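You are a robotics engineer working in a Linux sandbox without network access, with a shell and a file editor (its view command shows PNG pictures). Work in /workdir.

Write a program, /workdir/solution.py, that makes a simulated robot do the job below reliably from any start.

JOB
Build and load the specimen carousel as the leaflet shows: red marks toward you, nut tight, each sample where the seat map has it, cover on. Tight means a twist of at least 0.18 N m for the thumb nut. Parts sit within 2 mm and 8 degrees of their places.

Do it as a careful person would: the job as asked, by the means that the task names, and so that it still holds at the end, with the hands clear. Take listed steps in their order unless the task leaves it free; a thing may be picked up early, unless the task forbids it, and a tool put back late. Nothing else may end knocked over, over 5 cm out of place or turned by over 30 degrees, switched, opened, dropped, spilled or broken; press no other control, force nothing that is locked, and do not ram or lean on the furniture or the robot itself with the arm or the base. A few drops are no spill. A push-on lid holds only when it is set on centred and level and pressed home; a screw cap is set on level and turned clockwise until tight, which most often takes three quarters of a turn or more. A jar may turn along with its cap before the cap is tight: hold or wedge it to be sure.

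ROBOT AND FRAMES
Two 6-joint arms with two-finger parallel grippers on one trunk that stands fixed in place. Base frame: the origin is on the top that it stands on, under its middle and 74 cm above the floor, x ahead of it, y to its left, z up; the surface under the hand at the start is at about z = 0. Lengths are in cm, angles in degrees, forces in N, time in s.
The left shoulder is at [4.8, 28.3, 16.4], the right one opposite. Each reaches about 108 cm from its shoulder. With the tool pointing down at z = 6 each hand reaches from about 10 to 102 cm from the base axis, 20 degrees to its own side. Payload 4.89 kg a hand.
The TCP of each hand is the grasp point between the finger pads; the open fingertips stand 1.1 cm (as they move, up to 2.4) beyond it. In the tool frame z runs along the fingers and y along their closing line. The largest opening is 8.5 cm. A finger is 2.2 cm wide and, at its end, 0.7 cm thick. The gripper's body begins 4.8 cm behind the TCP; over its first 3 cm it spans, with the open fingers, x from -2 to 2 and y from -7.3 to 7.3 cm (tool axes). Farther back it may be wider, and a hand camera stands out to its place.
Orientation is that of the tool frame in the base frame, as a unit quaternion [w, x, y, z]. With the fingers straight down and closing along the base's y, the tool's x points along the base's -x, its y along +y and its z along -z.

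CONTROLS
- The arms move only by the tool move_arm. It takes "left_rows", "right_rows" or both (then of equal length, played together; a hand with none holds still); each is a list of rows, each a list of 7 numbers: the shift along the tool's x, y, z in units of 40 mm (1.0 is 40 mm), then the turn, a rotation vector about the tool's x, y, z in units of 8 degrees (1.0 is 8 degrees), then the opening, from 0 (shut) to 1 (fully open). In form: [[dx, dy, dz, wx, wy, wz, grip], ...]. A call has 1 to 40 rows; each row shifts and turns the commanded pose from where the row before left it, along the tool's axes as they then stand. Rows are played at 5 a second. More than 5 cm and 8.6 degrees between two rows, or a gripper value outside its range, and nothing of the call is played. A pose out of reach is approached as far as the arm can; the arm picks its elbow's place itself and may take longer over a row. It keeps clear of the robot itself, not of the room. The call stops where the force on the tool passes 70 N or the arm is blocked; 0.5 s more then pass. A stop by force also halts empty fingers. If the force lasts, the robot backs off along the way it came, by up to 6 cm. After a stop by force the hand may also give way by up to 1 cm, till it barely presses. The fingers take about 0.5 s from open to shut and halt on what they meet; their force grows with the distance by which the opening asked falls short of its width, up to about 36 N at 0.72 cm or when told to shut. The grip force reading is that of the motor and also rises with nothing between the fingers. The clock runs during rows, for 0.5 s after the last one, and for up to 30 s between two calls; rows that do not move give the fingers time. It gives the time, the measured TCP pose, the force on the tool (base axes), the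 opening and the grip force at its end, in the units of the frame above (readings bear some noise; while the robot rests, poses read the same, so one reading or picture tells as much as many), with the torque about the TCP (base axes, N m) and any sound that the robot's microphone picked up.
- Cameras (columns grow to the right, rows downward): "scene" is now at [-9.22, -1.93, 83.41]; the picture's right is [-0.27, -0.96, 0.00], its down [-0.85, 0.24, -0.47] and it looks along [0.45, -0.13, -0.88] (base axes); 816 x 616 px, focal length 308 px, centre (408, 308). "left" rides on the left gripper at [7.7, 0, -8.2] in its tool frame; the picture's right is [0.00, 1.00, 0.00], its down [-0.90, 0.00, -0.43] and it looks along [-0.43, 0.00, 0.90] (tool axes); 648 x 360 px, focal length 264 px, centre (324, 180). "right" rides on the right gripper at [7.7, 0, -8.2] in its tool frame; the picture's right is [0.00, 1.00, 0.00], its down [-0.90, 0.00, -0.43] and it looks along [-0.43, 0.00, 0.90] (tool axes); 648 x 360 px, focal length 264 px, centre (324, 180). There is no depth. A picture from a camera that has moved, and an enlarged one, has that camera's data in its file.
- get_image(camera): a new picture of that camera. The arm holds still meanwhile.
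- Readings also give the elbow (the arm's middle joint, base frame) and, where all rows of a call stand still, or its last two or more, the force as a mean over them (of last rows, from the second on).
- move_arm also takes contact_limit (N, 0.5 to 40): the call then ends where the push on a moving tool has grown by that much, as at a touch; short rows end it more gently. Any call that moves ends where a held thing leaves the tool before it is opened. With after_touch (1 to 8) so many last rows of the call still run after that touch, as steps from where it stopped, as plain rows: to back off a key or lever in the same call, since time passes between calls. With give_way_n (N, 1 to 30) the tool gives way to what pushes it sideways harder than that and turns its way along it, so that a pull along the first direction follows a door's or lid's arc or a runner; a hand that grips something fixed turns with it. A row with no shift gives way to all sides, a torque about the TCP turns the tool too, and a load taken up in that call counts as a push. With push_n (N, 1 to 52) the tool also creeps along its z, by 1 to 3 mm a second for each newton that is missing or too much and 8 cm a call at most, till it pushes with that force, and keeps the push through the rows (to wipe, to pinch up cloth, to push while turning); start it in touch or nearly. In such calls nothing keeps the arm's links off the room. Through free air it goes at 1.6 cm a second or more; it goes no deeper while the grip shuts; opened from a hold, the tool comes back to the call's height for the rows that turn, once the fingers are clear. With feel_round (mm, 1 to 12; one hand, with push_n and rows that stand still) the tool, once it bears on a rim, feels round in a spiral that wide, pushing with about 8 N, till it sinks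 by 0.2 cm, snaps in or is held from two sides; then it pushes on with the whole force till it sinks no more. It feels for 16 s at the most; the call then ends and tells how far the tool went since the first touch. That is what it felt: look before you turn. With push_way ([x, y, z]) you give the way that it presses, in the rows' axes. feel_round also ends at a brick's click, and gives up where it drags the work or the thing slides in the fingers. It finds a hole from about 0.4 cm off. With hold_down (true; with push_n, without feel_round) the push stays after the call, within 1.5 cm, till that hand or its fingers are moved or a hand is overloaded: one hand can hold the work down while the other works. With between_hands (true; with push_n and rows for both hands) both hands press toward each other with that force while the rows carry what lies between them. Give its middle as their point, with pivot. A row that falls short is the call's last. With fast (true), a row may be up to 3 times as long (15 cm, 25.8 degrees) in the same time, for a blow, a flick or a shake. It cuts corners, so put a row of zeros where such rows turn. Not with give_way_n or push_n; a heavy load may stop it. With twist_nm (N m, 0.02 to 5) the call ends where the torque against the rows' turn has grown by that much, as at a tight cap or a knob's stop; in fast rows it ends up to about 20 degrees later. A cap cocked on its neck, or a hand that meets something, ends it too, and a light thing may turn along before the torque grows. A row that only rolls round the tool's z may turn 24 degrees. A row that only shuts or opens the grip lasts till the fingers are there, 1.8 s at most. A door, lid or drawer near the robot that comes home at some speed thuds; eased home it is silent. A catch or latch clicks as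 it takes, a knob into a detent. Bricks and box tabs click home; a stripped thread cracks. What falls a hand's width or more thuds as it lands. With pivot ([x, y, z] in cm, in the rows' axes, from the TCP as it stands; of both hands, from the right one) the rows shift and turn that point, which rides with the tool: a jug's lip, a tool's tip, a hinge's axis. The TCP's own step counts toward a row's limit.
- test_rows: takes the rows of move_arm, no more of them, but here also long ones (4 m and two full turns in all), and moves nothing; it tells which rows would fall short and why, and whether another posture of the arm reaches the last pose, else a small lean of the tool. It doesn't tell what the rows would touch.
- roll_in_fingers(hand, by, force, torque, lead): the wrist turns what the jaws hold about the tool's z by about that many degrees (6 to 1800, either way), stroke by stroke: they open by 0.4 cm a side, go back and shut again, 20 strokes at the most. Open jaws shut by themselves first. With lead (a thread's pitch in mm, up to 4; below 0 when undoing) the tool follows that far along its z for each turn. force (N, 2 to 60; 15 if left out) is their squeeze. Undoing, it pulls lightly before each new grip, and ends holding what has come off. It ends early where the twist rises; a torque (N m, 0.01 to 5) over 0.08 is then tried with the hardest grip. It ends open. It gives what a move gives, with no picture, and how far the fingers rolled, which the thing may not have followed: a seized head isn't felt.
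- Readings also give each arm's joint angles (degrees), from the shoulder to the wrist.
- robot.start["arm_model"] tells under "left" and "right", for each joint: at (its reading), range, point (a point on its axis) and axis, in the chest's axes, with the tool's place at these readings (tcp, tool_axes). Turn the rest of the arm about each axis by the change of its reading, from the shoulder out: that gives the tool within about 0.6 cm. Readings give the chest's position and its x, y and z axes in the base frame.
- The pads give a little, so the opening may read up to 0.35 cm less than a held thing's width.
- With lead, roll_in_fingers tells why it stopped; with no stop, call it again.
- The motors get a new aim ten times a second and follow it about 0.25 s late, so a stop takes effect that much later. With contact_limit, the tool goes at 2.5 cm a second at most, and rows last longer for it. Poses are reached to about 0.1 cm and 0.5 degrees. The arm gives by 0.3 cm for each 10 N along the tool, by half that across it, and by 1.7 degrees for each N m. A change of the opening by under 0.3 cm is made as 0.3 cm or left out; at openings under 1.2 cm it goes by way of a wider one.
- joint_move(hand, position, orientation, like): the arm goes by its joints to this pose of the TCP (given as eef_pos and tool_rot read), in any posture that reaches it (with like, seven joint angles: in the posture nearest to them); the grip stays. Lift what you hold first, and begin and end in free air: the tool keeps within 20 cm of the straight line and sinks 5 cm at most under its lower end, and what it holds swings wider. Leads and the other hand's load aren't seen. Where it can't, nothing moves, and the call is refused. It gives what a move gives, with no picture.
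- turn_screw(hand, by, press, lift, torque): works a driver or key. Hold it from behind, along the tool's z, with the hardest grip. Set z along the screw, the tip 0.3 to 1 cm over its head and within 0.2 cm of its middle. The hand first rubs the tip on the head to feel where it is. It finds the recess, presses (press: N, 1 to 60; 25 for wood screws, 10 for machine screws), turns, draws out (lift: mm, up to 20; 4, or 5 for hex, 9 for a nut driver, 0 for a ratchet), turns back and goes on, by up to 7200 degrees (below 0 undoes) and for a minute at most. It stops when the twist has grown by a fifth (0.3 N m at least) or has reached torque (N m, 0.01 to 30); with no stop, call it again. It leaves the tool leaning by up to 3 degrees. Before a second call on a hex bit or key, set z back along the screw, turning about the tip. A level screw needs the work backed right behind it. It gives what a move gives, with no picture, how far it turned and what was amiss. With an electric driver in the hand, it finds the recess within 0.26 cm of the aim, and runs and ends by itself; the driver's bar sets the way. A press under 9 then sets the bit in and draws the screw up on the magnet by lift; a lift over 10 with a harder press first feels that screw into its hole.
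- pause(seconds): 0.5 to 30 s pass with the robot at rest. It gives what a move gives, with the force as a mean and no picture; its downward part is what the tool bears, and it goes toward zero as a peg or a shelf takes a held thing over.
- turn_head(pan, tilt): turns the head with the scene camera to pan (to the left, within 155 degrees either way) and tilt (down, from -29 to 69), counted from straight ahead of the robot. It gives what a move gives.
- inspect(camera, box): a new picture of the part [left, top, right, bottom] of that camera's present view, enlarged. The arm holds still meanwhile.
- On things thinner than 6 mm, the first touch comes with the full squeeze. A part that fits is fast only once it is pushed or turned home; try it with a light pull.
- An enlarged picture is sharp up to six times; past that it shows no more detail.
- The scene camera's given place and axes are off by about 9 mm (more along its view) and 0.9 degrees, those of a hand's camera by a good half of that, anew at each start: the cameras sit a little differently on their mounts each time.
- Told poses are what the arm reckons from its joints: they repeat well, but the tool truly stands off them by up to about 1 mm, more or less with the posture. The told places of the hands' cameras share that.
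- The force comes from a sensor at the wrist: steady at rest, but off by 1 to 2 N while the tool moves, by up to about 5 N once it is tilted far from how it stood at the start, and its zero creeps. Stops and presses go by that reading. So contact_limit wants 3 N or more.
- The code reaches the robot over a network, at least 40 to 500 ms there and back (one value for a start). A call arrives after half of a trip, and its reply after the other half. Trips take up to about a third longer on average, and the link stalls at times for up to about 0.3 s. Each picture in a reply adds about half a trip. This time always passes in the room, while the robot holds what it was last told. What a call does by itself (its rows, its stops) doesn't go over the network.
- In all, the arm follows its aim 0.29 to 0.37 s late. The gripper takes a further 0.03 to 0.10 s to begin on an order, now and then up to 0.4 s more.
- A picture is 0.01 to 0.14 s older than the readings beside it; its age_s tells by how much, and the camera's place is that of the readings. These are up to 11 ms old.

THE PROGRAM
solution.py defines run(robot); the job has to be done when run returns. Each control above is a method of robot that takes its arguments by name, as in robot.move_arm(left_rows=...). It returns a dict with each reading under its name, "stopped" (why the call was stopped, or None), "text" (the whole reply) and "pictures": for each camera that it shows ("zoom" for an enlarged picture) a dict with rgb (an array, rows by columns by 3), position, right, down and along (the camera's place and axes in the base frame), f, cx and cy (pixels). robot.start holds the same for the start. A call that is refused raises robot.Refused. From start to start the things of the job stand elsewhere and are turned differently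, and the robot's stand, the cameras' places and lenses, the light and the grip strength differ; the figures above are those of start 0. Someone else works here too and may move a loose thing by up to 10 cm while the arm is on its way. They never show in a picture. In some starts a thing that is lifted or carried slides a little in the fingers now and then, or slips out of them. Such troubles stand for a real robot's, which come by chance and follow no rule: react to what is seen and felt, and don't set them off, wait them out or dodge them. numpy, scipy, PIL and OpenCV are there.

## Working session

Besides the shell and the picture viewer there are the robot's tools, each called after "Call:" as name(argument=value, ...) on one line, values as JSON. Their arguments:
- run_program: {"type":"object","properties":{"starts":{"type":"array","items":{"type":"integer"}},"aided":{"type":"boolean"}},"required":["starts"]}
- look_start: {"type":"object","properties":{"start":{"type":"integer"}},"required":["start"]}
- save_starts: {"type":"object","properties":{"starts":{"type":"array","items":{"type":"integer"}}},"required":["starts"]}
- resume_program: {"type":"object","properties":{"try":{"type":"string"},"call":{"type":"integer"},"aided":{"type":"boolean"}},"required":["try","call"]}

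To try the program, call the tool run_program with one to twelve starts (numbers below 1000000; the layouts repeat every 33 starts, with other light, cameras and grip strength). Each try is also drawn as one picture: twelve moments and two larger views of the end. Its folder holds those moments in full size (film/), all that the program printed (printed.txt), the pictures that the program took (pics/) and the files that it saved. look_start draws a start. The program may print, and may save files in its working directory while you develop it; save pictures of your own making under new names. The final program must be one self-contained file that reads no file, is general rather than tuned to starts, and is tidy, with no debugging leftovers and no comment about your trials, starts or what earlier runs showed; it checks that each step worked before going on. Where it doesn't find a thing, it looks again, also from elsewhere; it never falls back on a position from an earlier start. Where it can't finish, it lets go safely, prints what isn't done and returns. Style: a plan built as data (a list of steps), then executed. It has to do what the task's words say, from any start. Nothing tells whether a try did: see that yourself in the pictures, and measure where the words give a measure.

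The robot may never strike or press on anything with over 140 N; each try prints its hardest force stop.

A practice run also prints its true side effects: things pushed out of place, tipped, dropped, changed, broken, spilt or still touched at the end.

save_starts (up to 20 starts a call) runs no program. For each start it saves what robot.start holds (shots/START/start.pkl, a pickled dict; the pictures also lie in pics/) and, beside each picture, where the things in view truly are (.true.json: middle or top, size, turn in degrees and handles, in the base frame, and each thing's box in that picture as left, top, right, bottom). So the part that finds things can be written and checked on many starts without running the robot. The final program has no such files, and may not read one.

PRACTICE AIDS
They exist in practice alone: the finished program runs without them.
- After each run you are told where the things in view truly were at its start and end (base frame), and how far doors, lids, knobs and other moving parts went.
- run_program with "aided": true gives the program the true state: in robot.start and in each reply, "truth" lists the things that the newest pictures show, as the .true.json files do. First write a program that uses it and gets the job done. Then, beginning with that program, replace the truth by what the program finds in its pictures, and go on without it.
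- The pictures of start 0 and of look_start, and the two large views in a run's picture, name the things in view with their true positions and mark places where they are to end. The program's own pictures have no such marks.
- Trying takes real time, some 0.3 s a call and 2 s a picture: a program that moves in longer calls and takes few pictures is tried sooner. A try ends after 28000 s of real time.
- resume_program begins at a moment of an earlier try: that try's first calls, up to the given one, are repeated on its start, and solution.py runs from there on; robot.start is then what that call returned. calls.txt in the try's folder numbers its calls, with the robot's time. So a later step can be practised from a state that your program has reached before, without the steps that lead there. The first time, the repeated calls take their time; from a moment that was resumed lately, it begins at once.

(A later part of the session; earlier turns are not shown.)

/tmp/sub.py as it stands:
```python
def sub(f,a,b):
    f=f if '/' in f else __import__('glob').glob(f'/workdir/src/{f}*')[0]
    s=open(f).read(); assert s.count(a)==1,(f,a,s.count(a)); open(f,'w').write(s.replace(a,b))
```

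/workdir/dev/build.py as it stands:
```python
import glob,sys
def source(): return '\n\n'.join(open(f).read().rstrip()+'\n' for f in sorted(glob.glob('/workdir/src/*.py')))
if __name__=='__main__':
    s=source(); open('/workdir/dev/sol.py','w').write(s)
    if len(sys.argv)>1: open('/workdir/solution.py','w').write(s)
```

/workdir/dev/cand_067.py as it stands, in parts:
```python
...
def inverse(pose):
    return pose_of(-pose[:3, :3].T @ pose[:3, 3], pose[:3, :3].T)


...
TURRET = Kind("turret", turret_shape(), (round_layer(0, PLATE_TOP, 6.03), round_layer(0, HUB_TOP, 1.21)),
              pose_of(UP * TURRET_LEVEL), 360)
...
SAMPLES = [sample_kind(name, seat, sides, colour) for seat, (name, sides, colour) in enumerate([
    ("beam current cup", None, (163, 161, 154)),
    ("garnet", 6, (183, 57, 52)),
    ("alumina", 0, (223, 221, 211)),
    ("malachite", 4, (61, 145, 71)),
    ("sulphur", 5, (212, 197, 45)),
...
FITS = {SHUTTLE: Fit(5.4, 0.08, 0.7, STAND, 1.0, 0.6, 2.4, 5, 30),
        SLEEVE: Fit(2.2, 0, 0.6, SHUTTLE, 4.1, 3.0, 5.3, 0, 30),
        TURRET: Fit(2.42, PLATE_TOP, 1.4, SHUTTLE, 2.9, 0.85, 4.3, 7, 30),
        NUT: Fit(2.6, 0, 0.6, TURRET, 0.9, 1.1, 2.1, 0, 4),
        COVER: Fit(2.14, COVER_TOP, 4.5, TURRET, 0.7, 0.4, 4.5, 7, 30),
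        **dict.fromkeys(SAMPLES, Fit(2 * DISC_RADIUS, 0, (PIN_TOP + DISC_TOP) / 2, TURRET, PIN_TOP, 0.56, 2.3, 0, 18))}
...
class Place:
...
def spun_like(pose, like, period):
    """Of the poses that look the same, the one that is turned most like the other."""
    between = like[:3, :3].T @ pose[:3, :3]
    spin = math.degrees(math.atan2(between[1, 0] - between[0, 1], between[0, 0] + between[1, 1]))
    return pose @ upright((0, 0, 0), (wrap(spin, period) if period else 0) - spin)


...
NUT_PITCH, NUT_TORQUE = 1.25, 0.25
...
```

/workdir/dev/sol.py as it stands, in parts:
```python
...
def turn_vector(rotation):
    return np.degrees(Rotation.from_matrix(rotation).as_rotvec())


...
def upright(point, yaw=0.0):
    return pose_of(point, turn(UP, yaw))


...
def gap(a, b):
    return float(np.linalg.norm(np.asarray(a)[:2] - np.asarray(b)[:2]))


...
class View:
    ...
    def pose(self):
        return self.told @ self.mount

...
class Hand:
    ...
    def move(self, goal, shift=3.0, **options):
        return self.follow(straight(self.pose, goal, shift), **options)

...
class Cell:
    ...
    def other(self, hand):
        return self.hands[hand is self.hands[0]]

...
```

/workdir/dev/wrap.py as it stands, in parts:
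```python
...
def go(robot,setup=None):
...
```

```bash
cd /workdir && cp dev/cand_067.py solution.py && cat dev/stub.py && cat dev/stress.py && cat dev/sub.py && cd dev && python3 - <<'E'
from sub import sub
sub('80', '''def seats(cell, kind):
    """For a grip, the part's places on the carousel."""
    onto = FITS[kind].onto
    seat = cell.where[onto] @ inverse(onto.seat) @ kind.seat
''', '''def seat_of(cell, kind):
    onto = FITS[kind].onto
    return cell.where[onto] @ inverse(onto.seat) @ kind.seat


def seats(cell, kind):
    """For a grip, the part's places on the carousel."""
    onto, seat = FITS[kind].onto, seat_of(cell, kind)
''')
sub('85', "spun_like(pose, seat, kind.period), seat, 1, 7.5))", "spun_like(pose, seat, kind.period), seat, 1, MOST_TURN))")
sub('85', "NUT_PITCH, NUT_TORQUE = 1.25, 0.25\n", "NUT_PITCH, NUT_TORQUE, MOST_TURN = 1.25, 0.25, 6\n")
sub('90', '''    spots = {kind: Place(cell.where[kind], 0.0, TURRET) for kind in SAMPLES}
''', '''    spots = {kind: Place(spun_like(seat_of(cell, kind), cell.where[kind], kind.period), 0.0, TURRET)
             for kind in SAMPLES}
''')
E
cd /workdir && python3 dev/build.py && python3 dev/lint.py; cmp solution.py dev/cand_067.py
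```

```text
import sys; sys.path.insert(0,'/workdir/dev')
from wrap import go
def run(robot): go(robot)
"""practice only: opens the fingers during carries to test the recovery"""
from wrap import *
import wrap,random,os
def stress(robot,counts,chance,setup=None):
    rnd=random.Random(os.getcwd()); left=dict(counts); A=dict(armed=False)
    f_put=sol.put
    def put(cell,hand,spot):
        k=hand.held
        if spot.onto and spot.onto is not sol.RACK and (left.get(k.name,0)>0 or k.is_sample and rnd.random()<chance): left[k.name]=left.get(k.name,0)-1; A['armed']=True
        try: f_put(cell,hand,spot)
        finally: A['armed']=False
    sol.put=put
    f_follow=sol.Hand.follow
    def follow(h,path,**o):
        if A['armed'] and h.held and len(path)>3:
            A['armed']=False; i=rnd.randrange(1,min(len(path)-1,14)); rows=h.rows(path[:i+3])
            for r in rows[i:]: r[6]=min(1,(h.width+1.2)/8.5)
            h.send(rows); h.set_opening(0); sol.print(f'Done DROP {h.held.name} row {i}/{len(path)} at {path[i][:3,3].round()}'); h.check_hold(); return False
        return f_follow(h,path,**o)
    sol.Hand.follow=follow
    go(robot,setup)
def sub(f,a,b):
    f=f if '/' in f else __import__('glob').glob(f'/workdir/src/{f}*')[0]
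    s=open(f).read(); assert s.count(a)==1,(f,a,s.count(a)); open(f,'w').write(s.replace(a,b))
unused ['run']
attr never read set()
match_pattern {'score'}
undefined set()
2408 lines; longest 120 ; >120: 0
[]
```

```bash
cd /workdir && sed -n 1,200p dev/wrap.py | cut -c1-220 | head -60; cat > dev/spin.py <<'E'
"""practice only: turns some samples in their seats to test the re-seating"""
from wrap import *
def spin(robot):
    todo={'garnet':10,'sulphur':-9,'fluorite':9}; lax={'garnet'}
    f_let=sol.let_go
    def let_go(cell,hand,unloaded):
        k=hand.held
        if k.name in todo and hand.pose[2,3]>7 and sol.gap(hand.pose[:3,3],cell.where[sol.STAND][:3,3])<7:
            part=hand.pose@hand.hold
            hand.move(part@sol.upright((0,0,0),todo.pop(k.name))@sol.inverse(hand.hold)); sol.print('Done SPUN',k.name)
        f_let(cell,hand,unloaded)
    sol.let_go=let_go
    f_sits=sol.sits_at; f_near=sol.is_near; A={}
    def near(kind,pose,other,shift,swing):
        A['a']=np.linalg.norm(sol.turn_vector(pose[:3,:3].T@other[:3,:3])); return f_near(kind,pose,other,shift,swing)
    sol.is_near=near
    def sits(cell,hand,kind,seat,seen,play=0.2):
        old=sol.MOST_TURN; A['a']=-1
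        if kind.name in lax: lax.discard(kind.name); sol.MOST_TURN=20
        try: r=f_sits(cell,hand,kind,seat,seen,play)
        finally: sol.MOST_TURN=old
        open('angles.txt','a').write(f"{kind.name} play {play} angle {A['a']:.1f} {r}\n"); return r
    sol.sits_at=sits
    go(robot)
E
cat > solution.py <<'E'
import sys; sys.path.insert(0,'/workdir/dev')
from spin import spin
def run(robot): spin(robot)
E
python3 -c "import solution"
```

```text
"""runs the built program with logging hooks"""
import sys; sys.path.insert(0,'/workdir/dev')
from aid import *
import sol,traceback
def go(robot,setup=None):
    S=dict(n=0,t=0,calls=0,cell=None)
    LOG=open('log.txt','w')
    def log(*a): print(f"[{S['t']:.0f}]",*a,file=LOG,flush=True)
    sol.print=lambda m: (log('##',m),m.startswith('Done') or print(f"[{S['t']:.0f}]",m.replace('Setback: ','')[:90]))
    def sv(view,tag,**extra): S['n']+=1; nm=f"v{S['n']:03d}_{tag.replace(' ','')[:12]}"; savev(view,nm,extra=dict(extra,side=S.get('side'),t=S['t'],truth=S.get('truth'))); return nm
    f_ins=robot.inspect
    def ins(**k):
        r=f_ins(**k); S['truth']=T=r.get('truth')
        for t in (T.get('things') if isinstance(T,dict) else T) or ():
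            if t['name']=='thumb nut' and t['centre'][2]>8 and t['yaw']!=S.get('ny'): S['ny']=t['yaw']; log('TRUE nut',t['yaw'],t['centre'],[u['yaw'] for u in (T.get('things') if isinstance(T,dict) else T) if 'turret' in
        return r
    robot.inspect=ins
    def rd(r,h,reply):
        S['t']=reply.get('time_s',S['t'])
        S['reply']=reply
        if h.stopped and 'changed by as much' not in h.stopped[:400]: log('STOP',h.side,h.stopped[:170],'w',h.width)
        for k,v in reply.items():
            if 'sound' in k and v: log('SOUND',v)
    hook(sol.Hand,'read',rd)
    def cv(r,cell,hand,kind,pose,border): S['view']=r; S['cell']=cell; S['side']=hand.side
    hook(sol,'close_view',cv)
    def rel(kind,a,b):
        o=inverse(b)@spun_like(a,b,kind.period); return f"d {(a[:3,3]-b[:3,3]).round(2)} r {turn_vector(o[:3,:3]).round(1)}"
    def ms(r,cell,hand,kind,guess,lean=0):
        nm=sv(S['view'],'m'+kind.name,kind=kind.name,guess=guess,pose=r)
        log('measure',nm,'NONE' if r is None else rel(kind,r,guess)+f" ag {agreement(S['view'],kind.shape,r):.2f}")
    hook(sol,'measure',ms)
    f_hold=sol.measure_hold
    def mh(cell,hand):
        g=hand.pose@hand.hold; k=hand.held
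        try: f_hold(cell,hand)
        finally:
            p=hand.pose@hand.hold; nm=sv(S['view'],'h'+k.name,kind=k.name,guess=g,pose=p,tool=hand.pose); o=inverse(hand.pose)
            log('hold',nm,'tool-frame',rel(k,o@p,o@g),f"ag {agreement(S['view'],k.shape,p):.2f} w {hand.width}")
    sol.measure_hold=mh
    f_ex=sol.examine
    def ex(cell,hand,kind):
        g=cell.where[kind]; S['f']=None; f_ex(cell,hand,kind); p=cell.where.get(kind); nm=sv(S['view'],'e'+kind.name,kind=kind.name,guess=g,pose=p); f=S['f']
        log('examine',nm,'GONE' if p is None else rel(kind,p,g)+f" ag {agreement(S['view'],kind.shape,p):.2f} tilt {tilt_of(p):.0f}",'' if f is None else ' '.join(f'{k.name[:4]}:{m:.1f}' for k,m in sorted(f.misfits.items
    sol.examine=ex
    def fd(r,f,cell,view,point,reach):
        S['f']=f
        if reach>1: sv(view,'z',point=point,middle=f.middle,clarity=f.clarity,misfits={k.name:m for k,m in f.misfits.items()},poses={k.name:m for k,m in f.poses.items()})
    hook(sol.Finding,'__init__',fd)
    hook(sol.Plan,'__init__',lambda r,p,view,cells: sv(view,'w'))
    f_pick=sol.approach
    def pk(cell,m):
        S['cell']=cell; p=cell.where[m.kind]
        log('MOVE',m.kind.name,m.hand.side,m.kind.middle(p).round(1),f"tilt {tilt_of(p):.0f} pitch {m.grip.pitch:.0f} cost {m.grip.cost:.1f} ->",m.place.onto.name if m.place.onto else m.place.pose[:3,3].round(0)); return
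    sol.approach=pk
    def wr(r,h,way): log('WRIGGLED way',np.round(way,2),'at',h.pose[:3,3].round(2),'w',h.width,'F',h.force,[(t['name'][:8],t['centre'],t['yaw']) for t in (lambda T:(T.get('things') if isinstance(T,dict) else T) or ())(ro
    hook(sol,'wriggle',wr)
    hook(sol,'lower',lambda r,hand,tool,force: log(f'lower {r:.2f} xy',(hand.pose[:2,3]-tool[:2,3]).round(2),'F',hand.force))
    f_press=sol.Hand.press
    def pr(h,force,**o): a=h.pose; f_press(h,force,**o); log('PRESS',force,o,(h.pose[:3,3]-a[:3,3]).round(2),h.force)
```

Call:
run_program(starts=[109,110,111], aided=true)

```text
start 109: the program ran to its end; ended at 579 s after 230 calls; force stops 0; side effects: sc turret is still touched; sc garnet is still touched; picture: runs/070_start109/film.png
truly, at the start (base frame, cm): stage shuttle middle [14.6, -18.2, 2.8], turned 64.0 degrees; height sleeve middle [35.6, -1.5, 0.6], turned 6.0 degrees; stub turret middle [29.0, -32.8, 1.0], turned -10.0 degrees; beam current cup middle [22.4, -14.7, 1.0], turned -57.0 degrees; garnet sample middle [9.1, 0.3, 1.0], turned 63.0 degrees; alumina sample middle [42.9, -14.0, 1.0], turned 10.0 degrees; malachite sample middle [23.7, 32.4, 1.0], turned -38.0 degrees; sulphur sample middle [32.7, -11.4, 1.0], turned 82.0 degrees; graphite sample middle [19.9, -0.5, 0.8], turned -168.0 degrees; rhodonite sample middle [8.6, 27.1, 1.0], turned -59.0 degrees; azurite sample middle [28.4, -14.4, 1.0], turned -29.0 degrees; carnelian sample middle [14.1, 23.4, 1.0], turned 98.0 degrees; fluorite sample middle [8.8, 4.7, 1.0], turned 102.0 degrees; dust cover middle [39.9, 15.9, 2.7], turned 162.0 degrees; thumb nut middle [30.8, -21.2, 0.6], turned 59.0 degrees; leaflet middle [56.4, -17.9, 13.3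], turned -89.0 degrees
truly, at the end (base frame, cm): stage shuttle middle [25.5, -4.5, 6.3], turned -89.0 degrees; stub turret middle [25.5, -4.5, 7.1], turned -90.0 degrees; beam current cup middle [21.2, -4.5, 7.2], turned -70.0 degrees; garnet sample middle [22.0, -7.0, 7.4], turned 40.0 degrees; malachite sample middle [23.7, 32.4, 1.0], turned -38.0 degrees; sulphur sample middle [24.4, 8.1, 1.9], turned 114.0 degrees; graphite sample middle [29.0, 8.1, 1.9], turned 130.0 degrees; rhodonite sample middle [8.6, 27.1, 1.0], turned -59.0 degrees; azurite sample middle [28.4, -14.4, 1.0], turned -29.0 degrees; carnelian sample middle [14.1, 23.4, 1.0], turned 98.0 degrees; fluorite sample middle [8.8, 4.7, 1.0], turned 102.0 degrees; dust cover middle [39.9, 15.9, 2.7], turned 162.0 degrees; thumb nut middle [25.5, -4.5, 8.7], turned 48.0 degrees; stub storage block middle [26.6, 17.1, 0.8], turned -90.0 degrees; leaflet middle [56.4, -17.9, 13.3], turned -89.0 degrees
CRASH Traceback (most recent call last):
  File "/workdir/dev/wrap.py", line 73, in go
    try: (setup or sol.run)(robot)
         ~~~~~~~~~~~~~~~~~~^^^^^^^
  File "/workdir/dev/sol.py", line 2404, in run
    if not carry_out(cell, *step):
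           ~~~~~~~~~^^^^^^^^^^^^^
  File "/workdir/dev/sol.py", line 2383, in carry_out
    action(cell, *arguments)
    ~~~~~~^^^^^^^^^^^^^^^^^^
  File "/workdir/dev/sol.py", line 2333, in mount
    work_on(cell, kind, lambda: kind in cell.mounted, move_toward_seat)
    ~~~~~~~^^^^^^^^^^^^^^^^^^^^^^^^^^^^^^^^^^^^^^^^^^^^^^^^^^^^^^^^^^^^
  File "/workdir/dev/sol.py", line 2311, in work_on
    make(cell, move, pose)
    ~~~~^^^^^^^^^^^^^^^^^^
  File "/workdir/dev/sol.py", line 2208, in carry
    put(cell, move.hand, move.place)
    ~~~^^^^^^^^^^^^^^^^^^^^^^^^^^^^^
  File "/workdir/dev/sol.py", line 2199, in put
    let_go(cell, hand, unloaded)
    ~~~~~~^^^^^^^^^^^^^^^^^^^^^^
  File "/workdir/dev/spin.py", line 10, in let_go
    hand.move(part@sol.upright((0,0,0),todo.pop(k.name))@sol.inverse(hand.hold)); sol.print('Done SPUN',k.name)
                                                                                  ~~~~~~~~~^^^^^^^^^^^^^^^^^^^^
TypeError: go.<locals>.<lambda>() takes 1 positional argument but 2 were given

END cpu 107 t 579

start 110: the program ran to its end; ended at 631 s after 253 calls; force stops 0; side effects: sc turret is still touched; sc garnet is still touched; picture: runs/070_start110/film.png
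truly, at the start (base frame, cm): stage shuttle middle [29.9, -26.7, 2.8], turned -127.0 degrees; height sleeve middle [40.0, -26.2, 0.6], turned 125.0 degrees; stub turret middle [8.9, -21.6, 1.0], turned -75.0 degrees; beam current cup middle [37.7, 19.1, 1.0], turned 104.0 degrees; garnet sample middle [2.5, 11.5, 1.0], turned 142.0 degrees; alumina sample middle [11.0, -8.0, 1.0], turned -134.0 degrees; malachite sample middle [33.6, 21.2, 1.0], turned -169.0 degrees; sulphur sample middle [15.4, -2.2, 1.0], turned 112.0 degrees; graphite sample middle [36.5, -9.1, 1.0], turned -176.0 degrees; rhodonite sample middle [10.9, 8.8, 1.0], turned 126.0 degrees; azurite sample middle [29.2, -9.8, 2.0], turned -56.0 degrees; carnelian sample middle [28.7, 26.6, 1.0], turned -143.0 degrees; fluorite sample middle [18.3, 3.4, 1.0], turned 76.0 degrees; dust cover middle [39.6, 2.2, 2.7], turned 1.0 degrees; thumb nut middle [43.2, -8.4, 0.6], turned -32.0 degrees; leaflet middle [57.4, -19.5, 13.3], turned -90.0 degrees
truly, at the end (base frame, cm): stage shuttle middle [25.5, -9.5, 6.3], turned -89.0 degrees; height sleeve middle [25.5, -9.5, 5.5], turned 51.0 degrees; stub turret middle [25.5, -9.5, 7.1], turned -89.0 degrees; beam current cup middle [21.2, -9.6, 7.2], turned 106.0 degrees; garnet sample middle [22.1, -12.1, 7.2], turned 160.0 degrees; alumina sample middle [11.0, -8.0, 1.0], turned -134.0 degrees; malachite sample middle [33.6, 21.2, 1.0], turned -169.0 degrees; sulphur sample middle [15.4, -2.2, 1.0], turned 112.0 degrees; graphite sample middle [36.5, -9.1, 1.0], turned -176.0 degrees; rhodonite sample middle [10.9, 8.8, 1.0], turned 126.0 degrees; azurite sample middle [24.2, 3.0, 1.9], turned -60.0 degrees; carnelian sample middle [28.7, 26.6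, 1.0], turned -143.0 degrees; fluorite sample middle [18.3, 3.4, 1.0], turned 76.0 degrees; dust cover middle [39.6, 2.2, 2.7], turned 1.0 degrees; thumb nut middle [25.5, -9.5, 8.7], turned -55.0 degrees; stub storage block middle [26.5, 12.0, 0.8], turned -90.0 degrees
[351] the turret slipped out of the fingers
CRASH Traceback (most recent call last):
  File "/workdir/dev/wrap.py", line 73, in go
    try: (setup or sol.run)(robot)
         ~~~~~~~~~~~~~~~~~~^^^^^^^
  File "/workdir/dev/sol.py", line 2404, in run
    if not carry_out(cell, *step):
           ~~~~~~~~~^^^^^^^^^^^^^
  File "/workdir/dev/sol.py", line 2383, in carry_out
    action(cell, *arguments)
    ~~~~~~^^^^^^^^^^^^^^^^^^
  File "/workdir/dev/sol.py", line 2333, in mount
    work_on(cell, kind, lambda: kind in cell.mounted, move_toward_seat)
    ~~~~~~~^^^^^^^^^^^^^^^^^^^^^^^^^^^^^^^^^^^^^^^^^^^^^^^^^^^^^^^^^^^^
  File "/workdir/dev/sol.py", line 2311, in work_on
    make(cell, move, pose)
    ~~~~^^^^^^^^^^^^^^^^^^
  File "/workdir/dev/sol.py", line 2208, in carry
    put(cell, move.hand, move.place)
    ~~~^^^^^^^^^^^^^^^^^^^^^^^^^^^^^
  File "/workdir/dev/sol.py", line 2199, in put
    let_go(cell, hand, unloaded)
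    ~~~~~~^^^^^^^^^^^^^^^^^^^^^^
  File "/workdir/dev/spin.py", line 10, in let_go
    hand.move(part@sol.upright((0,0,0),todo.pop(k.name))@sol.inverse(hand.hold)); sol.print('Done SPUN',k.name)
                                                                                  ~~~~~~~~~^^^^^^^^^^^^^^^^^^^^
TypeError: go.<locals>.<lambda>() takes 1 positional argument but 2 were given

END cpu 132 t 631

start 111: the program ran to its end; ended at 579 s after 220 calls; force stops 0; side effects: sc turret is still touched; sc garnet is still touched; picture: runs/070_start111/film.png
truly, at the start (base frame, cm): stage shuttle middle [23.3, -26.0, 2.8], turned 22.0 degrees; height sleeve middle [17.5, -15.8, 0.6], turned -61.0 degrees; stub turret middle [32.8, -44.6, 1.0], turned -30.0 degrees; beam current cup middle [39.4, -3.4, 1.0], turned -172.0 degrees; garnet sample middle [25.2, -4.6, 2.0], turned 15.0 degrees; alumina sample middle [39.9, -19.3, 1.0], turned -96.0 degrees; malachite sample middle [16.4, -8.3, 1.0], turned -108.0 degrees; sulphur sample middle [41.1, 18.8, 1.0], turned 19.0 degrees; graphite sample middle [17.0, 1.4, 1.0], turned -18.0 degrees; rhodonite sample middle [32.5, -19.1, 1.0], turned 15.0 degrees; azurite sample middle [44.4, -22.3, 1.0], turned 112.0 degrees; carnelian sample middle [32.4, 31.6, 1.0], turned 47.0 degrees; fluorite sample middle [36.1, 22.5, 1.0], turned 142.0 degrees; dust cover middle [40.0, 7.5, 2.7], turned -90.0 degrees; thumb nut middle [36.2, -9.3, 0.6], turned 19.0 degrees; seat map middle [55.9, 21.0, 12.8], turned -90.0 degrees
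truly, at the end (base frame, cm): stage shuttle middle [25.5, -9.5, 6.3], turned -89.0 degrees; height sleeve middle [25.5, -9.5, 5.5], turned -44.0 degrees; stub turret middle [25.5, -9.5, 7.1], turned -89.0 degrees; beam current cup middle [21.2, -9.5, 7.2], turned 174.0 degrees; garnet sample middle [22.1, -12.0, 7.2], turned -20.0 degrees; alumina sample middle [39.9, -19.3, 1.0], turned -96.0 degrees; malachite sample middle [28.8, 3.0, 1.9], turned -83.0 degrees; graphite sample middle [17.0, 1.4, 1.0], turned -18.0 degrees; rhodonite sample middle [32.5, -19.1, 1.0], turned 15.0 degrees; azurite sample middle [44.4, -22.3, 1.0], turned 112.0 degrees; carnelian sample middle [32.4, 31.6, 1.0], turned 47.0 degrees; fluorite sample middle [36.1, 22.5, 1.0], turned 142.0 degrees; dust cover middle [40.0, 7.5, 2.7], turned -90.0 degrees; thumb nut middle [25.5, -9.5, 8.7], turned 8.0 degrees; stub storage block middle [26.6, 12.0, 0.8], turned -90.0 degrees; leaflet middle [57.4, -19.5, 13.3], turned -90.0 degrees
CRASH Traceback (most recent call last):
  File "/workdir/dev/wrap.py", line 73, in go
    try: (setup or sol.run)(robot)
         ~~~~~~~~~~~~~~~~~~^^^^^^^
  File "/workdir/dev/sol.py", line 2404, in run
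    if not carry_out(cell, *step):
           ~~~~~~~~~^^^^^^^^^^^^^
  File "/workdir/dev/sol.py", line 2383, in carry_out
    action(cell, *arguments)
    ~~~~~~^^^^^^^^^^^^^^^^^^
  File "/workdir/dev/sol.py", line 2333, in mount
    work_on(cell, kind, lambda: kind in cell.mounted, move_toward_seat)
    ~~~~~~~^^^^^^^^^^^^^^^^^^^^^^^^^^^^^^^^^^^^^^^^^^^^^^^^^^^^^^^^^^^^
  File "/workdir/dev/sol.py", line 2311, in work_on
    make(cell, move, pose)
    ~~~~^^^^^^^^^^^^^^^^^^
  File "/workdir/dev/sol.py", line 2208, in carry
    put(cell, move.hand, move.place)
    ~~~^^^^^^^^^^^^^^^^^^^^^^^^^^^^^
  File "/workdir/dev/sol.py", line 2199, in put
    let_go(cell, hand, unloaded)
    ~~~~~~^^^^^^^^^^^^^^^^^^^^^^
  File "/workdir/dev/spin.py", line 10, in let_go
    hand.move(part@sol.upright((0,0,0),todo.pop(k.name))@sol.inverse(hand.hold)); sol.print('Done SPUN',k.name)
                                                                                  ~~~~~~~~~^^^^^^^^^^^^^^^^^^^^
TypeError: go.<locals>.<lambda>() takes 1 positional argument but 2 were given

END cpu 100 t 579
```

```bash
cd /workdir && sed -i "s/sol.print('Done SPUN',k.name)/sol.print('Done SPUN '+k.name)/" dev/spin.py && python3 -c "import solution"
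```

```text
(no output)
```

Call:
run_program(starts=[109,110,111], aided=true)

```text
start 109: the program ran to its end; ended at 4408 s after 1975 calls; force stops 0; side effects: none; picture: runs/071_start109/film.png
truly, at the start (base frame, cm): stage shuttle middle [14.6, -18.2, 2.8], turned 64.0 degrees; height sleeve middle [35.6, -1.5, 0.6], turned 6.0 degrees; stub turret middle [29.0, -32.8, 1.0], turned -10.0 degrees; beam current cup middle [22.4, -14.7, 1.0], turned -57.0 degrees; garnet sample middle [9.1, 0.3, 1.0], turned 63.0 degrees; alumina sample middle [42.9, -14.0, 1.0], turned 10.0 degrees; malachite sample middle [23.7, 32.4, 1.0], turned -38.0 degrees; sulphur sample middle [32.7, -11.4, 1.0], turned 82.0 degrees; graphite sample middle [19.9, -0.5, 0.8], turned -168.0 degrees; rhodonite sample middle [8.6, 27.1, 1.0], turned -59.0 degrees; azurite sample middle [28.4, -14.4, 1.0], turned -29.0 degrees; carnelian sample middle [14.1, 23.4, 1.0], turned 98.0 degrees; fluorite sample middle [8.8, 4.7, 1.0], turned 102.0 degrees; dust cover middle [39.9, 15.9, 2.7], turned 162.0 degrees; thumb nut middle [30.8, -21.2, 0.6], turned 59.0 degrees; leaflet middle [56.4, -17.9, 13.3], turned -89.0 degrees
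truly, at the end (base frame, cm): stage shuttle middle [25.5, -4.5, 6.3], turned -91.0 degrees; stub turret middle [25.5, -4.5, 7.1], turned -92.0 degrees; garnet sample middle [9.1, 0.3, 1.0], turned 63.0 degrees; alumina sample middle [42.9, -14.0, 1.0], turned 10.0 degrees; malachite sample middle [23.7, 32.4, 1.0], turned -38.0 degrees; sulphur sample middle [24.4, 8.0, 1.9], turned 84.0 degrees; graphite sample middle [29.0, 8.0, 1.9], turned -139.0 degrees; rhodonite sample middle [8.6, 27.1, 1.0], turned -59.0 degrees; azurite sample middle [29.0, 12.6, 1.9], turned -1.0 degrees; carnelian sample middle [14.1, 23.4, 1.0], turned 98.0 degrees; fluorite sample middle [8.8, 4.7, 1.0], turned 102.0 degrees; dust cover middle [39.9, 15.9, 2.7], turned 162.0 degrees; thumb nut middle [25.5, -4.5, 8.7], turned 53.0 degrees; leaflet middle [56.4, -17.9, 13.3], turned -89.0 degrees; stub storage block middle [26.6, 17.0, 0.8], turned -90.0 degrees
[211] the fingers shut to 0.0 cm on the beam current cup
[589] the beam current cup isn't where it was
[750] not to be found: beam current cup
[913] not to be found: beam current cup
[1068] not to be found: beam current cup
[1228] no way to grip the beam current cup
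[1248] no way to grip the beam current cup
[1459] not to be found: beam current cup
[1654] the beam current cup isn't where it was
[1825] the beam current cup isn't where it was
[2019] not to be found: beam current cup
[2225] the beam current cup isn't where it was
[2385] not to be found: beam current cup
[2557] no way to grip the beam current cup
[2742] not to be found: beam current cup
[2924] no way to grip the beam current cup
[3101] the beam current cup isn't where it was
[3328] the beam current cup isn't where it was
[3515] not to be found: beam current cup
[3706] not to be found: beam current cup
[3821] not to be found: beam current cup
[4080] no way to grip the beam current cup
[4085] no way to grip the beam current cup
[4260] not to be found: beam current cup
[4404] not to be found: beam current cup
[4408] Not done: put the beam current cup in seat 1; put the garnet in seat 2; put the alumina in
END cpu 1159 t 4408

start 110: the program ran to its end; ended at 1000 s after 497 calls; force stops 0; side effects: none; picture: runs/071_start110/film.png
truly, at the start (base frame, cm): stage shuttle middle [29.9, -26.7, 2.8], turned -127.0 degrees; height sleeve middle [40.0, -26.2, 0.6], turned 125.0 degrees; stub turret middle [8.9, -21.6, 1.0], turned -75.0 degrees; beam current cup middle [37.7, 19.1, 1.0], turned 104.0 degrees; garnet sample middle [2.5, 11.5, 1.0], turned 142.0 degrees; alumina sample middle [11.0, -8.0, 1.0], turned -134.0 degrees; malachite sample middle [33.6, 21.2, 1.0], turned -169.0 degrees; sulphur sample middle [15.4, -2.2, 1.0], turned 112.0 degrees; graphite sample middle [36.5, -9.1, 1.0], turned -176.0 degrees; rhodonite sample middle [10.9, 8.8, 1.0], turned 126.0 degrees; azurite sample middle [29.2, -9.8, 2.0], turned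 -56.0 degrees; carnelian sample middle [28.7, 26.6, 1.0], turned -143.0 degrees; fluorite sample middle [18.3, 3.4, 1.0], turned 76.0 degrees; dust cover middle [39.6, 2.2, 2.7], turned 1.0 degrees; thumb nut middle [43.2, -8.4, 0.6], turned -32.0 degrees; leaflet middle [57.4, -19.5, 13.3], turned -90.0 degrees
truly, at the end (base frame, cm): stage shuttle middle [25.5, -9.5, 6.3], turned -89.0 degrees; stub turret middle [25.5, -9.5, 7.1], turned -90.0 degrees; beam current cup middle [21.3, -9.6, 7.2], turned 105.0 degrees; garnet sample middle [22.1, -12.1, 7.2], turned 150.0 degrees; alumina sample middle [24.3, -13.6, 7.2], turned -88.0 degrees; malachite sample middle [26.9, -13.6, 7.2], turned 179.0 degrees; sulphur sample middle [29.1, -12.0, 7.2], turned -17.0 degrees; graphite sample middle [29.8, -9.5, 7.2], turned -116.0 degrees; rhodonite sample middle [29.0, -7.0, 7.2], turned -180.0 degrees; azurite sample middle [26.9, -5.4, 7.2], turned -18.0 degrees; carnelian sample middle [24.2, -5.4, 7.2], turned -90.0 degrees; fluorite sample middle [22.1, -7.0, 7.2], turned 91.0 degrees; dust cover middle [25.6, -9.5, 9.0], turned -13.0 degrees; thumb nut middle [25.5, -9.5, 8.7], turned -51.0 degrees; stub storage block middle [26.5, 12.0, 0.8], turned -90.0 degrees; leaflet middle [57.4, -19.5, 13.3], turned -90.0 degrees
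[610] the sulphur doesn't sit right
[897] the fluorite doesn't sit right
[937] the garnet isn't in its seat
END cpu 188 t 1000

start 111: the program ran to its end; ended at 1042 s after 481 calls; force stops 0; side effects: none; picture: runs/071_start111/film.png
truly, at the start (base frame, cm): stage shuttle middle [23.3, -26.0, 2.8], turned 22.0 degrees; height sleeve middle [17.5, -15.8, 0.6], turned -61.0 degrees; stub turret middle [32.8, -44.6, 1.0], turned -30.0 degrees; beam current cup middle [39.4, -3.4, 1.0], turned -172.0 degrees; garnet sample middle [25.2, -4.6, 2.0], turned 15.0 degrees; alumina sample middle [39.9, -19.3, 1.0], turned -96.0 degrees; malachite sample middle [16.4, -8.3, 1.0], turned -108.0 degrees; sulphur sample middle [41.1, 18.8, 1.0], turned 19.0 degrees; graphite sample middle [17.0, 1.4, 1.0], turned -18.0 degrees; rhodonite sample middle [32.5, -19.1, 1.0], turned 15.0 degrees; azurite sample middle [44.4, -22.3, 1.0], turned 112.0 degrees; carnelian sample middle [32.4, 31.6, 1.0], turned 47.0 degrees; fluorite sample middle [36.1, 22.5, 1.0], turned 142.0 degrees; dust cover middle [40.0, 7.5, 2.7], turned -90.0 degrees; thumb nut middle [36.2, -9.3, 0.6], turned 19.0 degrees; seat map middle [55.9, 21.0, 12.8], turned -90.0 degrees
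truly, at the end (base frame, cm): stage shuttle middle [25.5, -9.5, 6.3], turned -91.0 degrees; height sleeve middle [25.6, -9.5, 5.5], turned -46.0 degrees; stub turret middle [25.5, -9.5, 7.1], turned -93.0 degrees; beam current cup middle [21.2, -9.3, 7.2], turned 169.0 degrees; garnet sample middle [21.9, -11.8, 7.2], turned -33.0 degrees; alumina sample middle [24.0, -13.5, 7.2], turned 126.0 degrees; malachite sample middle [26.6, -13.6, 7.2], turned 176.0 degrees; sulphur sample middle [28.8, -12.2, 7.2], turned -20.0 degrees; graphite sample middle [29.8, -9.7, 7.2], turned -6.0 degrees; rhodonite sample middle [29.1, -7.1, 7.2], turned -4.0 degrees; azurite sample middle [27.0, -5.5, 7.2], turned 50.0 degrees; carnelian sample middle [24.4, -5.3, 7.2], turned -4.0 degrees; fluorite sample middle [22.2, -6.8, 7.2], turned 148.0 degrees; dust cover middle [25.6, -9.5, 9.0], turned -94.0 degrees; thumb nut middle [25.5, -9.5, 8.7], turned 8.0 degrees; stub storage block middle [26.6, 12.0, 0.8], turned -90.0 degrees
[594] the garnet doesn't sit right
[732] the sulphur doesn't sit right
[963] the fluorite doesn't sit right
[969] no way to grip the fluorite
END cpu 179 t 1042
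```

```bash
cd /workdir; grep -n -i "cup\|##\|SOUND\|STOP" runs/071_start109/log.txt | cut -c1-230 | head -48; sort -k1,1 runs/071_start11[01]/angles.txt | awk '{print $(NF-1), $NF}' | sort -n | tail -16 | tr '\n' ';'
```

```text
1:[49] ## Done: find the stand
4:[192] ## Done: find the parts
5:[192] ## Done: loosen jammed samples
6:[192] MOVE beam current cup left [ 22.4 -14.7   1. ] tilt 0 pitch 0 cost 0.0 -> rack
8:[211] ## Setback: the fingers shut to 0.0 cm on the beam current cup
28:[305] ## Done: clear the stand
35:[335] ## Done: put the shuttle on the dowels
42:[365] ## Done: put the sleeve on the post
49:[394] ## Done: put the turret on the post
56:[584] STOP left the twist at the wrist rose to the torque asked for w 3.88
59:[585] ## Done: screw the thumb nut tight
60:[585] MOVE beam current cup left [ 22.4 -14.7   1. ] tilt 0 pitch 0 cost 0.0 -> turret
62:[589] ## Setback: the beam current cup isn't where it was
63:[589] explore ['beam current cup'] [ 22.4 -14.7   1. ]
64:[750] ## Setback: not to be found: beam current cup
65:[750] explore ['beam current cup'] [ 22.4 -14.7   1. ]
66:[913] ## Setback: not to be found: beam current cup
67:[913] explore ['beam current cup'] [ 22.4 -14.7   1. ]
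68:[1068] ## Setback: not to be found: beam current cup
69:[1068] explore ['beam current cup'] [ 22.4 -14.7   1. ]
70:[1222] found [('beam current cup', [24.6, 5.7, 1.0], 102)]
72:[1228] ## Setback: no way to grip the beam current cup
73:[1228] MOVE beam current cup left [26.   5.8  2.6] tilt 100 pitch 67 cost 0.3 -> [39. 33.  0.]
76:[1248] ## Setback: no way to grip the beam current cup
77:[1248] explore ['beam current cup'] [27.2  5.3  2.7]
78:[1459] ## Setback: not to be found: beam current cup
79:[1459] explore ['beam current cup'] [27.2  5.3  2.7]
80:[1648] found [('beam current cup', [46.7, 15.3, 4.9], 122)]
81:[1648] MOVE beam current cup right [46.7 15.3  4.9] tilt 122 pitch 81 cost 0.4 -> [38. 33.  0.]
83:[1654] ## Setback: the beam current cup isn't where it was
84:[1654] explore ['beam current cup'] [46.7 15.3  4.9]
85:[1820] found [('beam current cup', [30.1, 3.7, 2.5], 51)]
86:[1820] MOVE beam current cup left [30.1  3.7  2.5] tilt 51 pitch 12 cost 1.2 -> turret
88:[1825] ## Setback: the beam current cup isn't where it was
89:[1825] explore ['beam current cup'] [30.1  3.7  2.5]
90:[2019] ## Setback: not to be found: beam current cup
91:[2019] explore ['beam current cup'] [30.1  3.7  2.5]
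92:[2211] found [('beam current cup', [20.1, 8.2, 2.5], 53)]
93:[2211] MOVE beam current cup left [20.1  8.2  2.5] tilt 53 pitch 12 cost 1.4 -> turret
95:[2225] ## Setback: the beam current cup isn't where it was
96:[2225] explore ['beam current cup'] [20.1  8.2  2.5]
97:[2385] ## Setback: not to be found: beam current cup
98:[2385] explore ['beam current cup'] [20.1  8.2  2.5]
99:[2551] found [('beam current cup', [30.1, 0.4, 1.1], 107)]
101:[2557] ## Setback: no way to grip the beam current cup
102:[2557] explore ['beam current cup'] [30.1  0.4  1.1]
103:[2742] ## Setback: not to be found: beam current cup
104:[2742] explore ['beam current cup'] [30.1  0.4  1.1]
3.4 True;3.5 True;3.8 True;7.1 False;7.4 False;7.4 False;7.7 False;8.5 False;8.7 False;8.7 False;9.2 True;10.1 False;10.4 False;11.4 False;11.4 False;12.1 False;
```

```bash
cd /workdir && cat src/70_find.py
```

```text
# ---------------------------------------------------------------- finding the things

LARGE = [RACK, COVER, TURRET, SHUTTLE]
FAIR_FIT, SURE_FIT, WORST_FIT = 0.5, 0.66, 2.2
TURRET_MARKS = turret_marks()


def least_fit(kind):
    """The share of its edges that a picture has to show. Many of the turret's and the cover's are faint."""
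    return {COVER: 0.38, TURRET: 0.41}.get(kind, FAIR_FIT)


def is_flat(pose):
    return abs(pose[2, 2]) > 0.985


def settle(view, kind, pose, reach=0.15, rise=0.001):
    """The pose fitted to the view; rise is how far its height may be off."""
    swing = (0.01, 0.01, 15 if kind.period else 0.01) if is_flat(pose) else (15, 15, 15)
    return fit(view, kind.shape, pose, reach, (1, 1, rise), swing)


def floor_at(cell, point, kind):
    """The height of what lies under the point, and whether that has holes for a sample's pin."""
    tops = [(solid.top, thing in (RACK, TURRET))
            for thing, pose in cell.where.items() if thing in (STAND, *LARGE) and thing is not kind
            for solid in thing.solids(pose) if solid.distance(np.array([[*point[:2], solid.pose[2, 3]]]))[0] < 0]
    return max(tops, default=(0.0, False))


def on_floor(cell, view, kind, pose):
    """The pose moved along the line of sight to the floor that suits its apparent size best."""
    free = settle(view, kind, pose, rise=0.7)
    sight, foot = kind.middle(free) - view.eye, kind.outside(free)[:, 2].min()
    options = []
    for level, holed in {floor_at(cell, view.eye + sight * share, kind) for share in np.linspace(0.6, 1.3, 36)}:
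        for sunk in (0.0, 0.8) if holed and kind.is_sample and tilt_of(free) < 5 else (0.0,):
            slid = shifted(free, sight * (level - sunk - foot) / sight[2])
            supported = abs(floor_at(cell, kind.middle(slid), kind)[0] - level) < 0.05
            options.append((abs(level - sunk - foot) + 0.8 * (not supported) - 0.3 * sunk, slid))
    return settle(view, kind, min(options, key=lambda option: option[0])[1], 0.08)


def indexed(view, turret):
    """The turret's pose, turned by whole seats till its marks are where the picture has them."""
    return max(spun(turret, 36), key=lambda turned: agreement(view, TURRET_MARKS, turned, 0.04))


def fallen_poses(view, kind, point, reach):
    """Poses near the point in which a large part may have come down: on the rack, or tilted by what lies under it."""
    sight, spins = point - view.eye, range(0, {SHUTTLE: 360, TURRET: 36}.get(kind, 1), 9)
    for tilt, floor in ((0, RACK_TOP), (9, 0), (19, 0), (30, 0), (42, 0)):
        middle = point + sight * (floor + kind.height / 2 - point[2]) / sight[2]
        poses = [kind.laid(turn(bearing(side), tilt) @ turn(UP, spin), middle, floor)
                 for side in range(0, 360 if tilt else 1, 30) for spin in spins]
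        pose = search(view, kind.shape, poses, reach + 0.5, 0.16)
        pose = fit(view, kind.shape, pose, 0.4, (1, 1, 0.5), (10, 10, 10 if kind.period else 0.01))
        if tilt_of(pose) > 3 or pose[2, 3] > RACK_TOP / 2:
            yield pose


def recognise(cell, view, kind, point, reach):
    """The pose in which the view shows such a thing near the point, if it shows one at all."""
    floor = max(0.0, point[2] - kind.height / 2)
    rough = [search(view, kind.shape, [kind.laid(rotation, point, floor) for rotation in rotations], reach, 0.08)
             for rotations in kind.rests]
    poses = [settle(view, kind, pose, 0.2, 0.3 if kind in SMALL else 0.001) for pose in rough]
    poses = [pose for pose, start in zip(poses, rough) if is_flat(pose) == is_flat(start)]
    may_have_fallen = kind in cell.last_seen and kind in (SHUTTLE, TURRET, COVER)
    if may_have_fallen and agreement(view, kind.shape, poses[0]) < least_fit(kind) + 0.25:
        poses += fallen_poses(view, kind, point, reach)
    pose = max(poses, key=lambda pose: evidence(view, kind.shape, pose))
    return on_floor(cell, view, kind, pose) if kind in SMALL else indexed(view, pose) if kind is TURRET else pose


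def colour_of(view, kind, pose):
    """The colour of a small thing's top, or of a sample's crystal; None where that is hidden."""
    rings = ((0.45, SAMPLE_TOP), (0.45, SAMPLE_TOP - 0.4)) if kind.is_sample else ((0.8, kind.height),)
    points = place(pose, np.vstack([np.c_[circle(radius, 16), np.full(16, z)] for radius, z in rings]))
    shown = view.behind(kind.shape.blockers(pose, 0.08)[:2] * kind.is_sample).shows(points)
    return np.median(view.colours(points[shown], 1.5), axis=0) / view.cast if shown.sum() >= 6 else None


def colour_misfit(colour, kind):
    """About 1 where the colour is as far from the kind's own as the light can make it. Metal may be bright or dark."""
    if colour is None:
        return 0.6
    both = np.array([colour, kind.colour], float)
    levels = both.max(1) + 20
    seen, own = both @ np.exp(2j * np.pi * np.arange(3) / 3) / levels
    hue, shade = np.angle(seen / own) * math.sqrt(abs(seen * own)), math.log(levels[0] / levels[1])
    return math.hypot(hue / 0.12, (abs(seen) - abs(own)) / 0.25, shade / (1.1 if kind in (CUP, SLEEVE) else 0.55))


def shows_hole(view, pose):
    """Whether a sample's top is dark in the middle, as the cup's is; None where the top doesn't show."""
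    inner, outer = (place(pose, np.c_[circle(radius, 12), np.full(12, SAMPLE_TOP)]) for radius in (0.1, 0.45))
    if unit(view.eye - inner[0]) @ pose[:3, 2] < 0.35 or not view.shows(inner).all():
        return None
    return bool(np.median(view.colours(inner)) < 0.65 * np.median(view.colours(outer)))


class Finding:
    """A small thing in a view: for each kind that it might be, its pose and how badly it would fit."""

    def __init__(self, cell, view, point, reach):
        shapes = {kind.shape: kind for kind in SMALL}
        poses = {shape: recognise(cell, view, kind, point, reach) for shape, kind in shapes.items()}
        weights = {shape: evidence(view, shape, pose) for shape, pose in poses.items()}
        shares = {shape: agreement(view, shape, pose) for shape, pose in poses.items()}
        best = max(weights, key=weights.get)
        self.clarity, self.middle = shares[best], shapes[best].middle(poses[best])
        colour = colour_of(view, shapes[best], poses[best])
        hole = shows_hole(view, poses[best]) if shapes[best].is_sample else None
        self.poses = {kind: poses[kind.shape] for kind in SMALL}
        self.misfits = {kind: 0.5 * (weights[best] - weights[kind.shape]) + 6 * max(0.0, 0.6 - shares[kind.shape])
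                        + colour_misfit(colour, kind) + 1.2 * (hole is (kind is not CUP)) for kind in SMALL}


def sure_ones(findings):
    return [finding for finding in findings if finding.clarity > SURE_FIT]


def names_for(cell, findings):
    """Names the findings and the known loose things anew, no name twice: for each kind its pose and its misfits."""
    kinds = [kind for kind in SMALL if kind not in cell.mounted]
    things = [(finding.poses, finding.misfits, None) for finding in findings]
    things += [(dict.fromkeys(kinds, cell.where[kind]), cell.misfits[kind], kind)
               for kind in kinds if kind in cell.where]
    table = np.array([[misfits[kind] - 0.2 * (kind is name) + 0.3 * (name is not None) for _, misfits, name in things]
                      for kind in kinds]).reshape(len(kinds), len(things))
    pairs = zip(*linear_sum_assignment(np.minimum(table, WORST_FIT)))
    return {kinds[row]: (things[column][0][kinds[row]], things[column][1])
            for row, column in pairs if table[row, column] < WORST_FIT}


def take_note(cell, findings):
    named = names_for(cell, findings)
    for kind in cell.loose():
        if kind in SMALL:
            cell.lose(kind)
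    for kind, (pose, misfits) in named.items():
        cell.where[kind], cell.misfits[kind] = pose, misfits


def note_large(cell, view, kind, point, reach):
    """Notes the thing if the view shows it there. The cover and the turret look alike: the better fit stands."""
    alike = [other for other in (COVER, TURRET) if other not in cell.mounted] if kind in (COVER, TURRET) else [kind]
    sight = point - view.eye
    poses = {other: recognise(cell, view, other, point + sight * (other.height - kind.height) / 2 / sight[2], reach)
             for other in alike}
    best = max(alike, key=lambda other: evidence(view, other.shape, poses[other]))
    boards = [solid for board in BOARDS for solid in board.solids(cell.where[board])]
    in_the_open = solid_gaps(boards, np.array([[*best.middle(poses[best]), 1.5]]))[0] > 0
    if in_the_open and agreement(view, best.shape, poses[best]) > least_fit(best):
        for other in alike:
            if other in cell.where and gap(cell.where[other][:3, 3], poses[best][:3, 3]) < 4:
                cell.lose(other)
        cell.where[best] = poses[best]


def plan_of(cell, view):
    plan = Plan(view, work_area(cell.where[STAND], PLAN_STEP))
    for kind in set(cell.where) - set(BOARDS):
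        plan.erase(kind.shape, cell.where[kind])
    return plan


def sight_large(cell, hand, plan, kind):
    for score, point in plan.spots(kind.shape, 180 * (kind in (RACK, SHUTTLE)), 0.0, 2):
        outside = kind.hull[:, :3] + point * [1, 1, 0]
        if score > 0.17 and kind not in cell.where and plan.view.shows(outside).mean() > 0.6:
            view = cell.look_at(hand, grid(point, [kind.radius] * 2, kind.radius, point[2]).reshape(-1, 3))
            note_large(cell, view, kind, point, 1.2)


def sight_small(cell, hand, plan, findings):
    """Enlarges whatever small thing the plan shows anew, and adds it to the findings."""
    view = plan.view
    spots = plan.spots(SMALL_THING, 0, 0.0, 14)
    for kind in (STAND, COVER) if cell.mounted[:3] != PARTS[:3] else (TURRET, COVER):
        if kind in cell.where:
            foot = cell.where[kind][:3, 3]
            on_top = plan.spots(SMALL_THING, 0, foot[2] + 3.5 * (kind is not TURRET), 14)
            spots += [spot for spot in on_top if gap(spot[1], foot) < 6]
    for score, point in sorted(spots, key=lambda spot: -spot[0]):
        known = [kind.middle(pose) for kind, pose in cell.where.items() if kind in SMALL]
        known = np.array([view.eye + 99 * UP, *known, *(finding.middle for finding in sure_ones(findings))])
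        beside = segment_gaps(known, view.eye, 1.5 * point - 0.5 * view.eye).min() < 1.5
        if score > 0.2 and not beside and view.resolves_round(point[None], 1.2)[0]:
            finding = Finding(cell, cell.look_at(hand, point, 2.0), point - 0.6 * UP, 1.2)
            is_new = cdist([finding.middle], known).min() > 1.4
            if is_new and finding.clarity > FAIR_FIT and view.shows(finding.middle)[0]:
                alike = [other for other in findings if gap(other.middle, finding.middle) < 1.4]
                findings[:] = [other for other in findings if other not in alike]
                findings.append(max([finding, *alike], key=lambda other: other.clarity))


def explore(cell, around, spread):
    """Looks over the table from place after place, the likeliest first, till nothing is missing."""
    area = work_area(cell.where[STAND], 2).reshape(-1, 3) + UP
    area = area[solid_gaps(cell.solids(), np.c_[area + 2 * UP, np.zeros(len(area))] + [0, 0, 4.5, 0]) > 0]
    belief = (1 + np.sum(((area - around)[:, :2] / spread) ** 2, 1)) ** -1.5
    nearness = np.exp(-0.5 * (cdist(area, area) / 14) ** 2)
    findings, eyes = [], []
    for _ in range(20):
        patch = belief * nearness[np.argmax(nearness @ belief)]
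        points = area[cell.dice.choice(len(area), 120, p=patch / patch.sum())]
        hand = cell.bring_camera(points, 34, cell.hands, [eye for eye in eyes if gap(eye, points.mean(0)) < 25])
        if hand is None:
            belief *= 1 - 0.9 * patch / patch.max()
            continue
        view = cell.furnished(hand, hand.picture())
        for kind in LARGE:
            if kind in cell.missing():
                sight_large(cell, hand, plan_of(cell, view), kind)
        if set(cell.missing()) & set(SMALL):
            sight_small(cell, hand, plan_of(cell, view), findings)
        named = {*cell.mounted, *names_for(cell, sure_ones(findings))}
        if set(cell.missing()) <= set(SMALL) <= named:
            findings = sure_ones(findings)
            break
        eyes.append(view.eye)
        if TURRET in cell.mounted:
            view = view.behind([solid.blocker(0.3) for solid in TURRET.solids(cell.where[TURRET])])
        belief *= np.where(view.resolves_round(area + UP, 1.6), 0.08, 1 - 0.6 * patch / patch.max())
    take_note(cell, findings)
    if cell.missing():
        raise Trouble("not to be found: " + ", ".join(kind.name for kind in cell.missing()))
```

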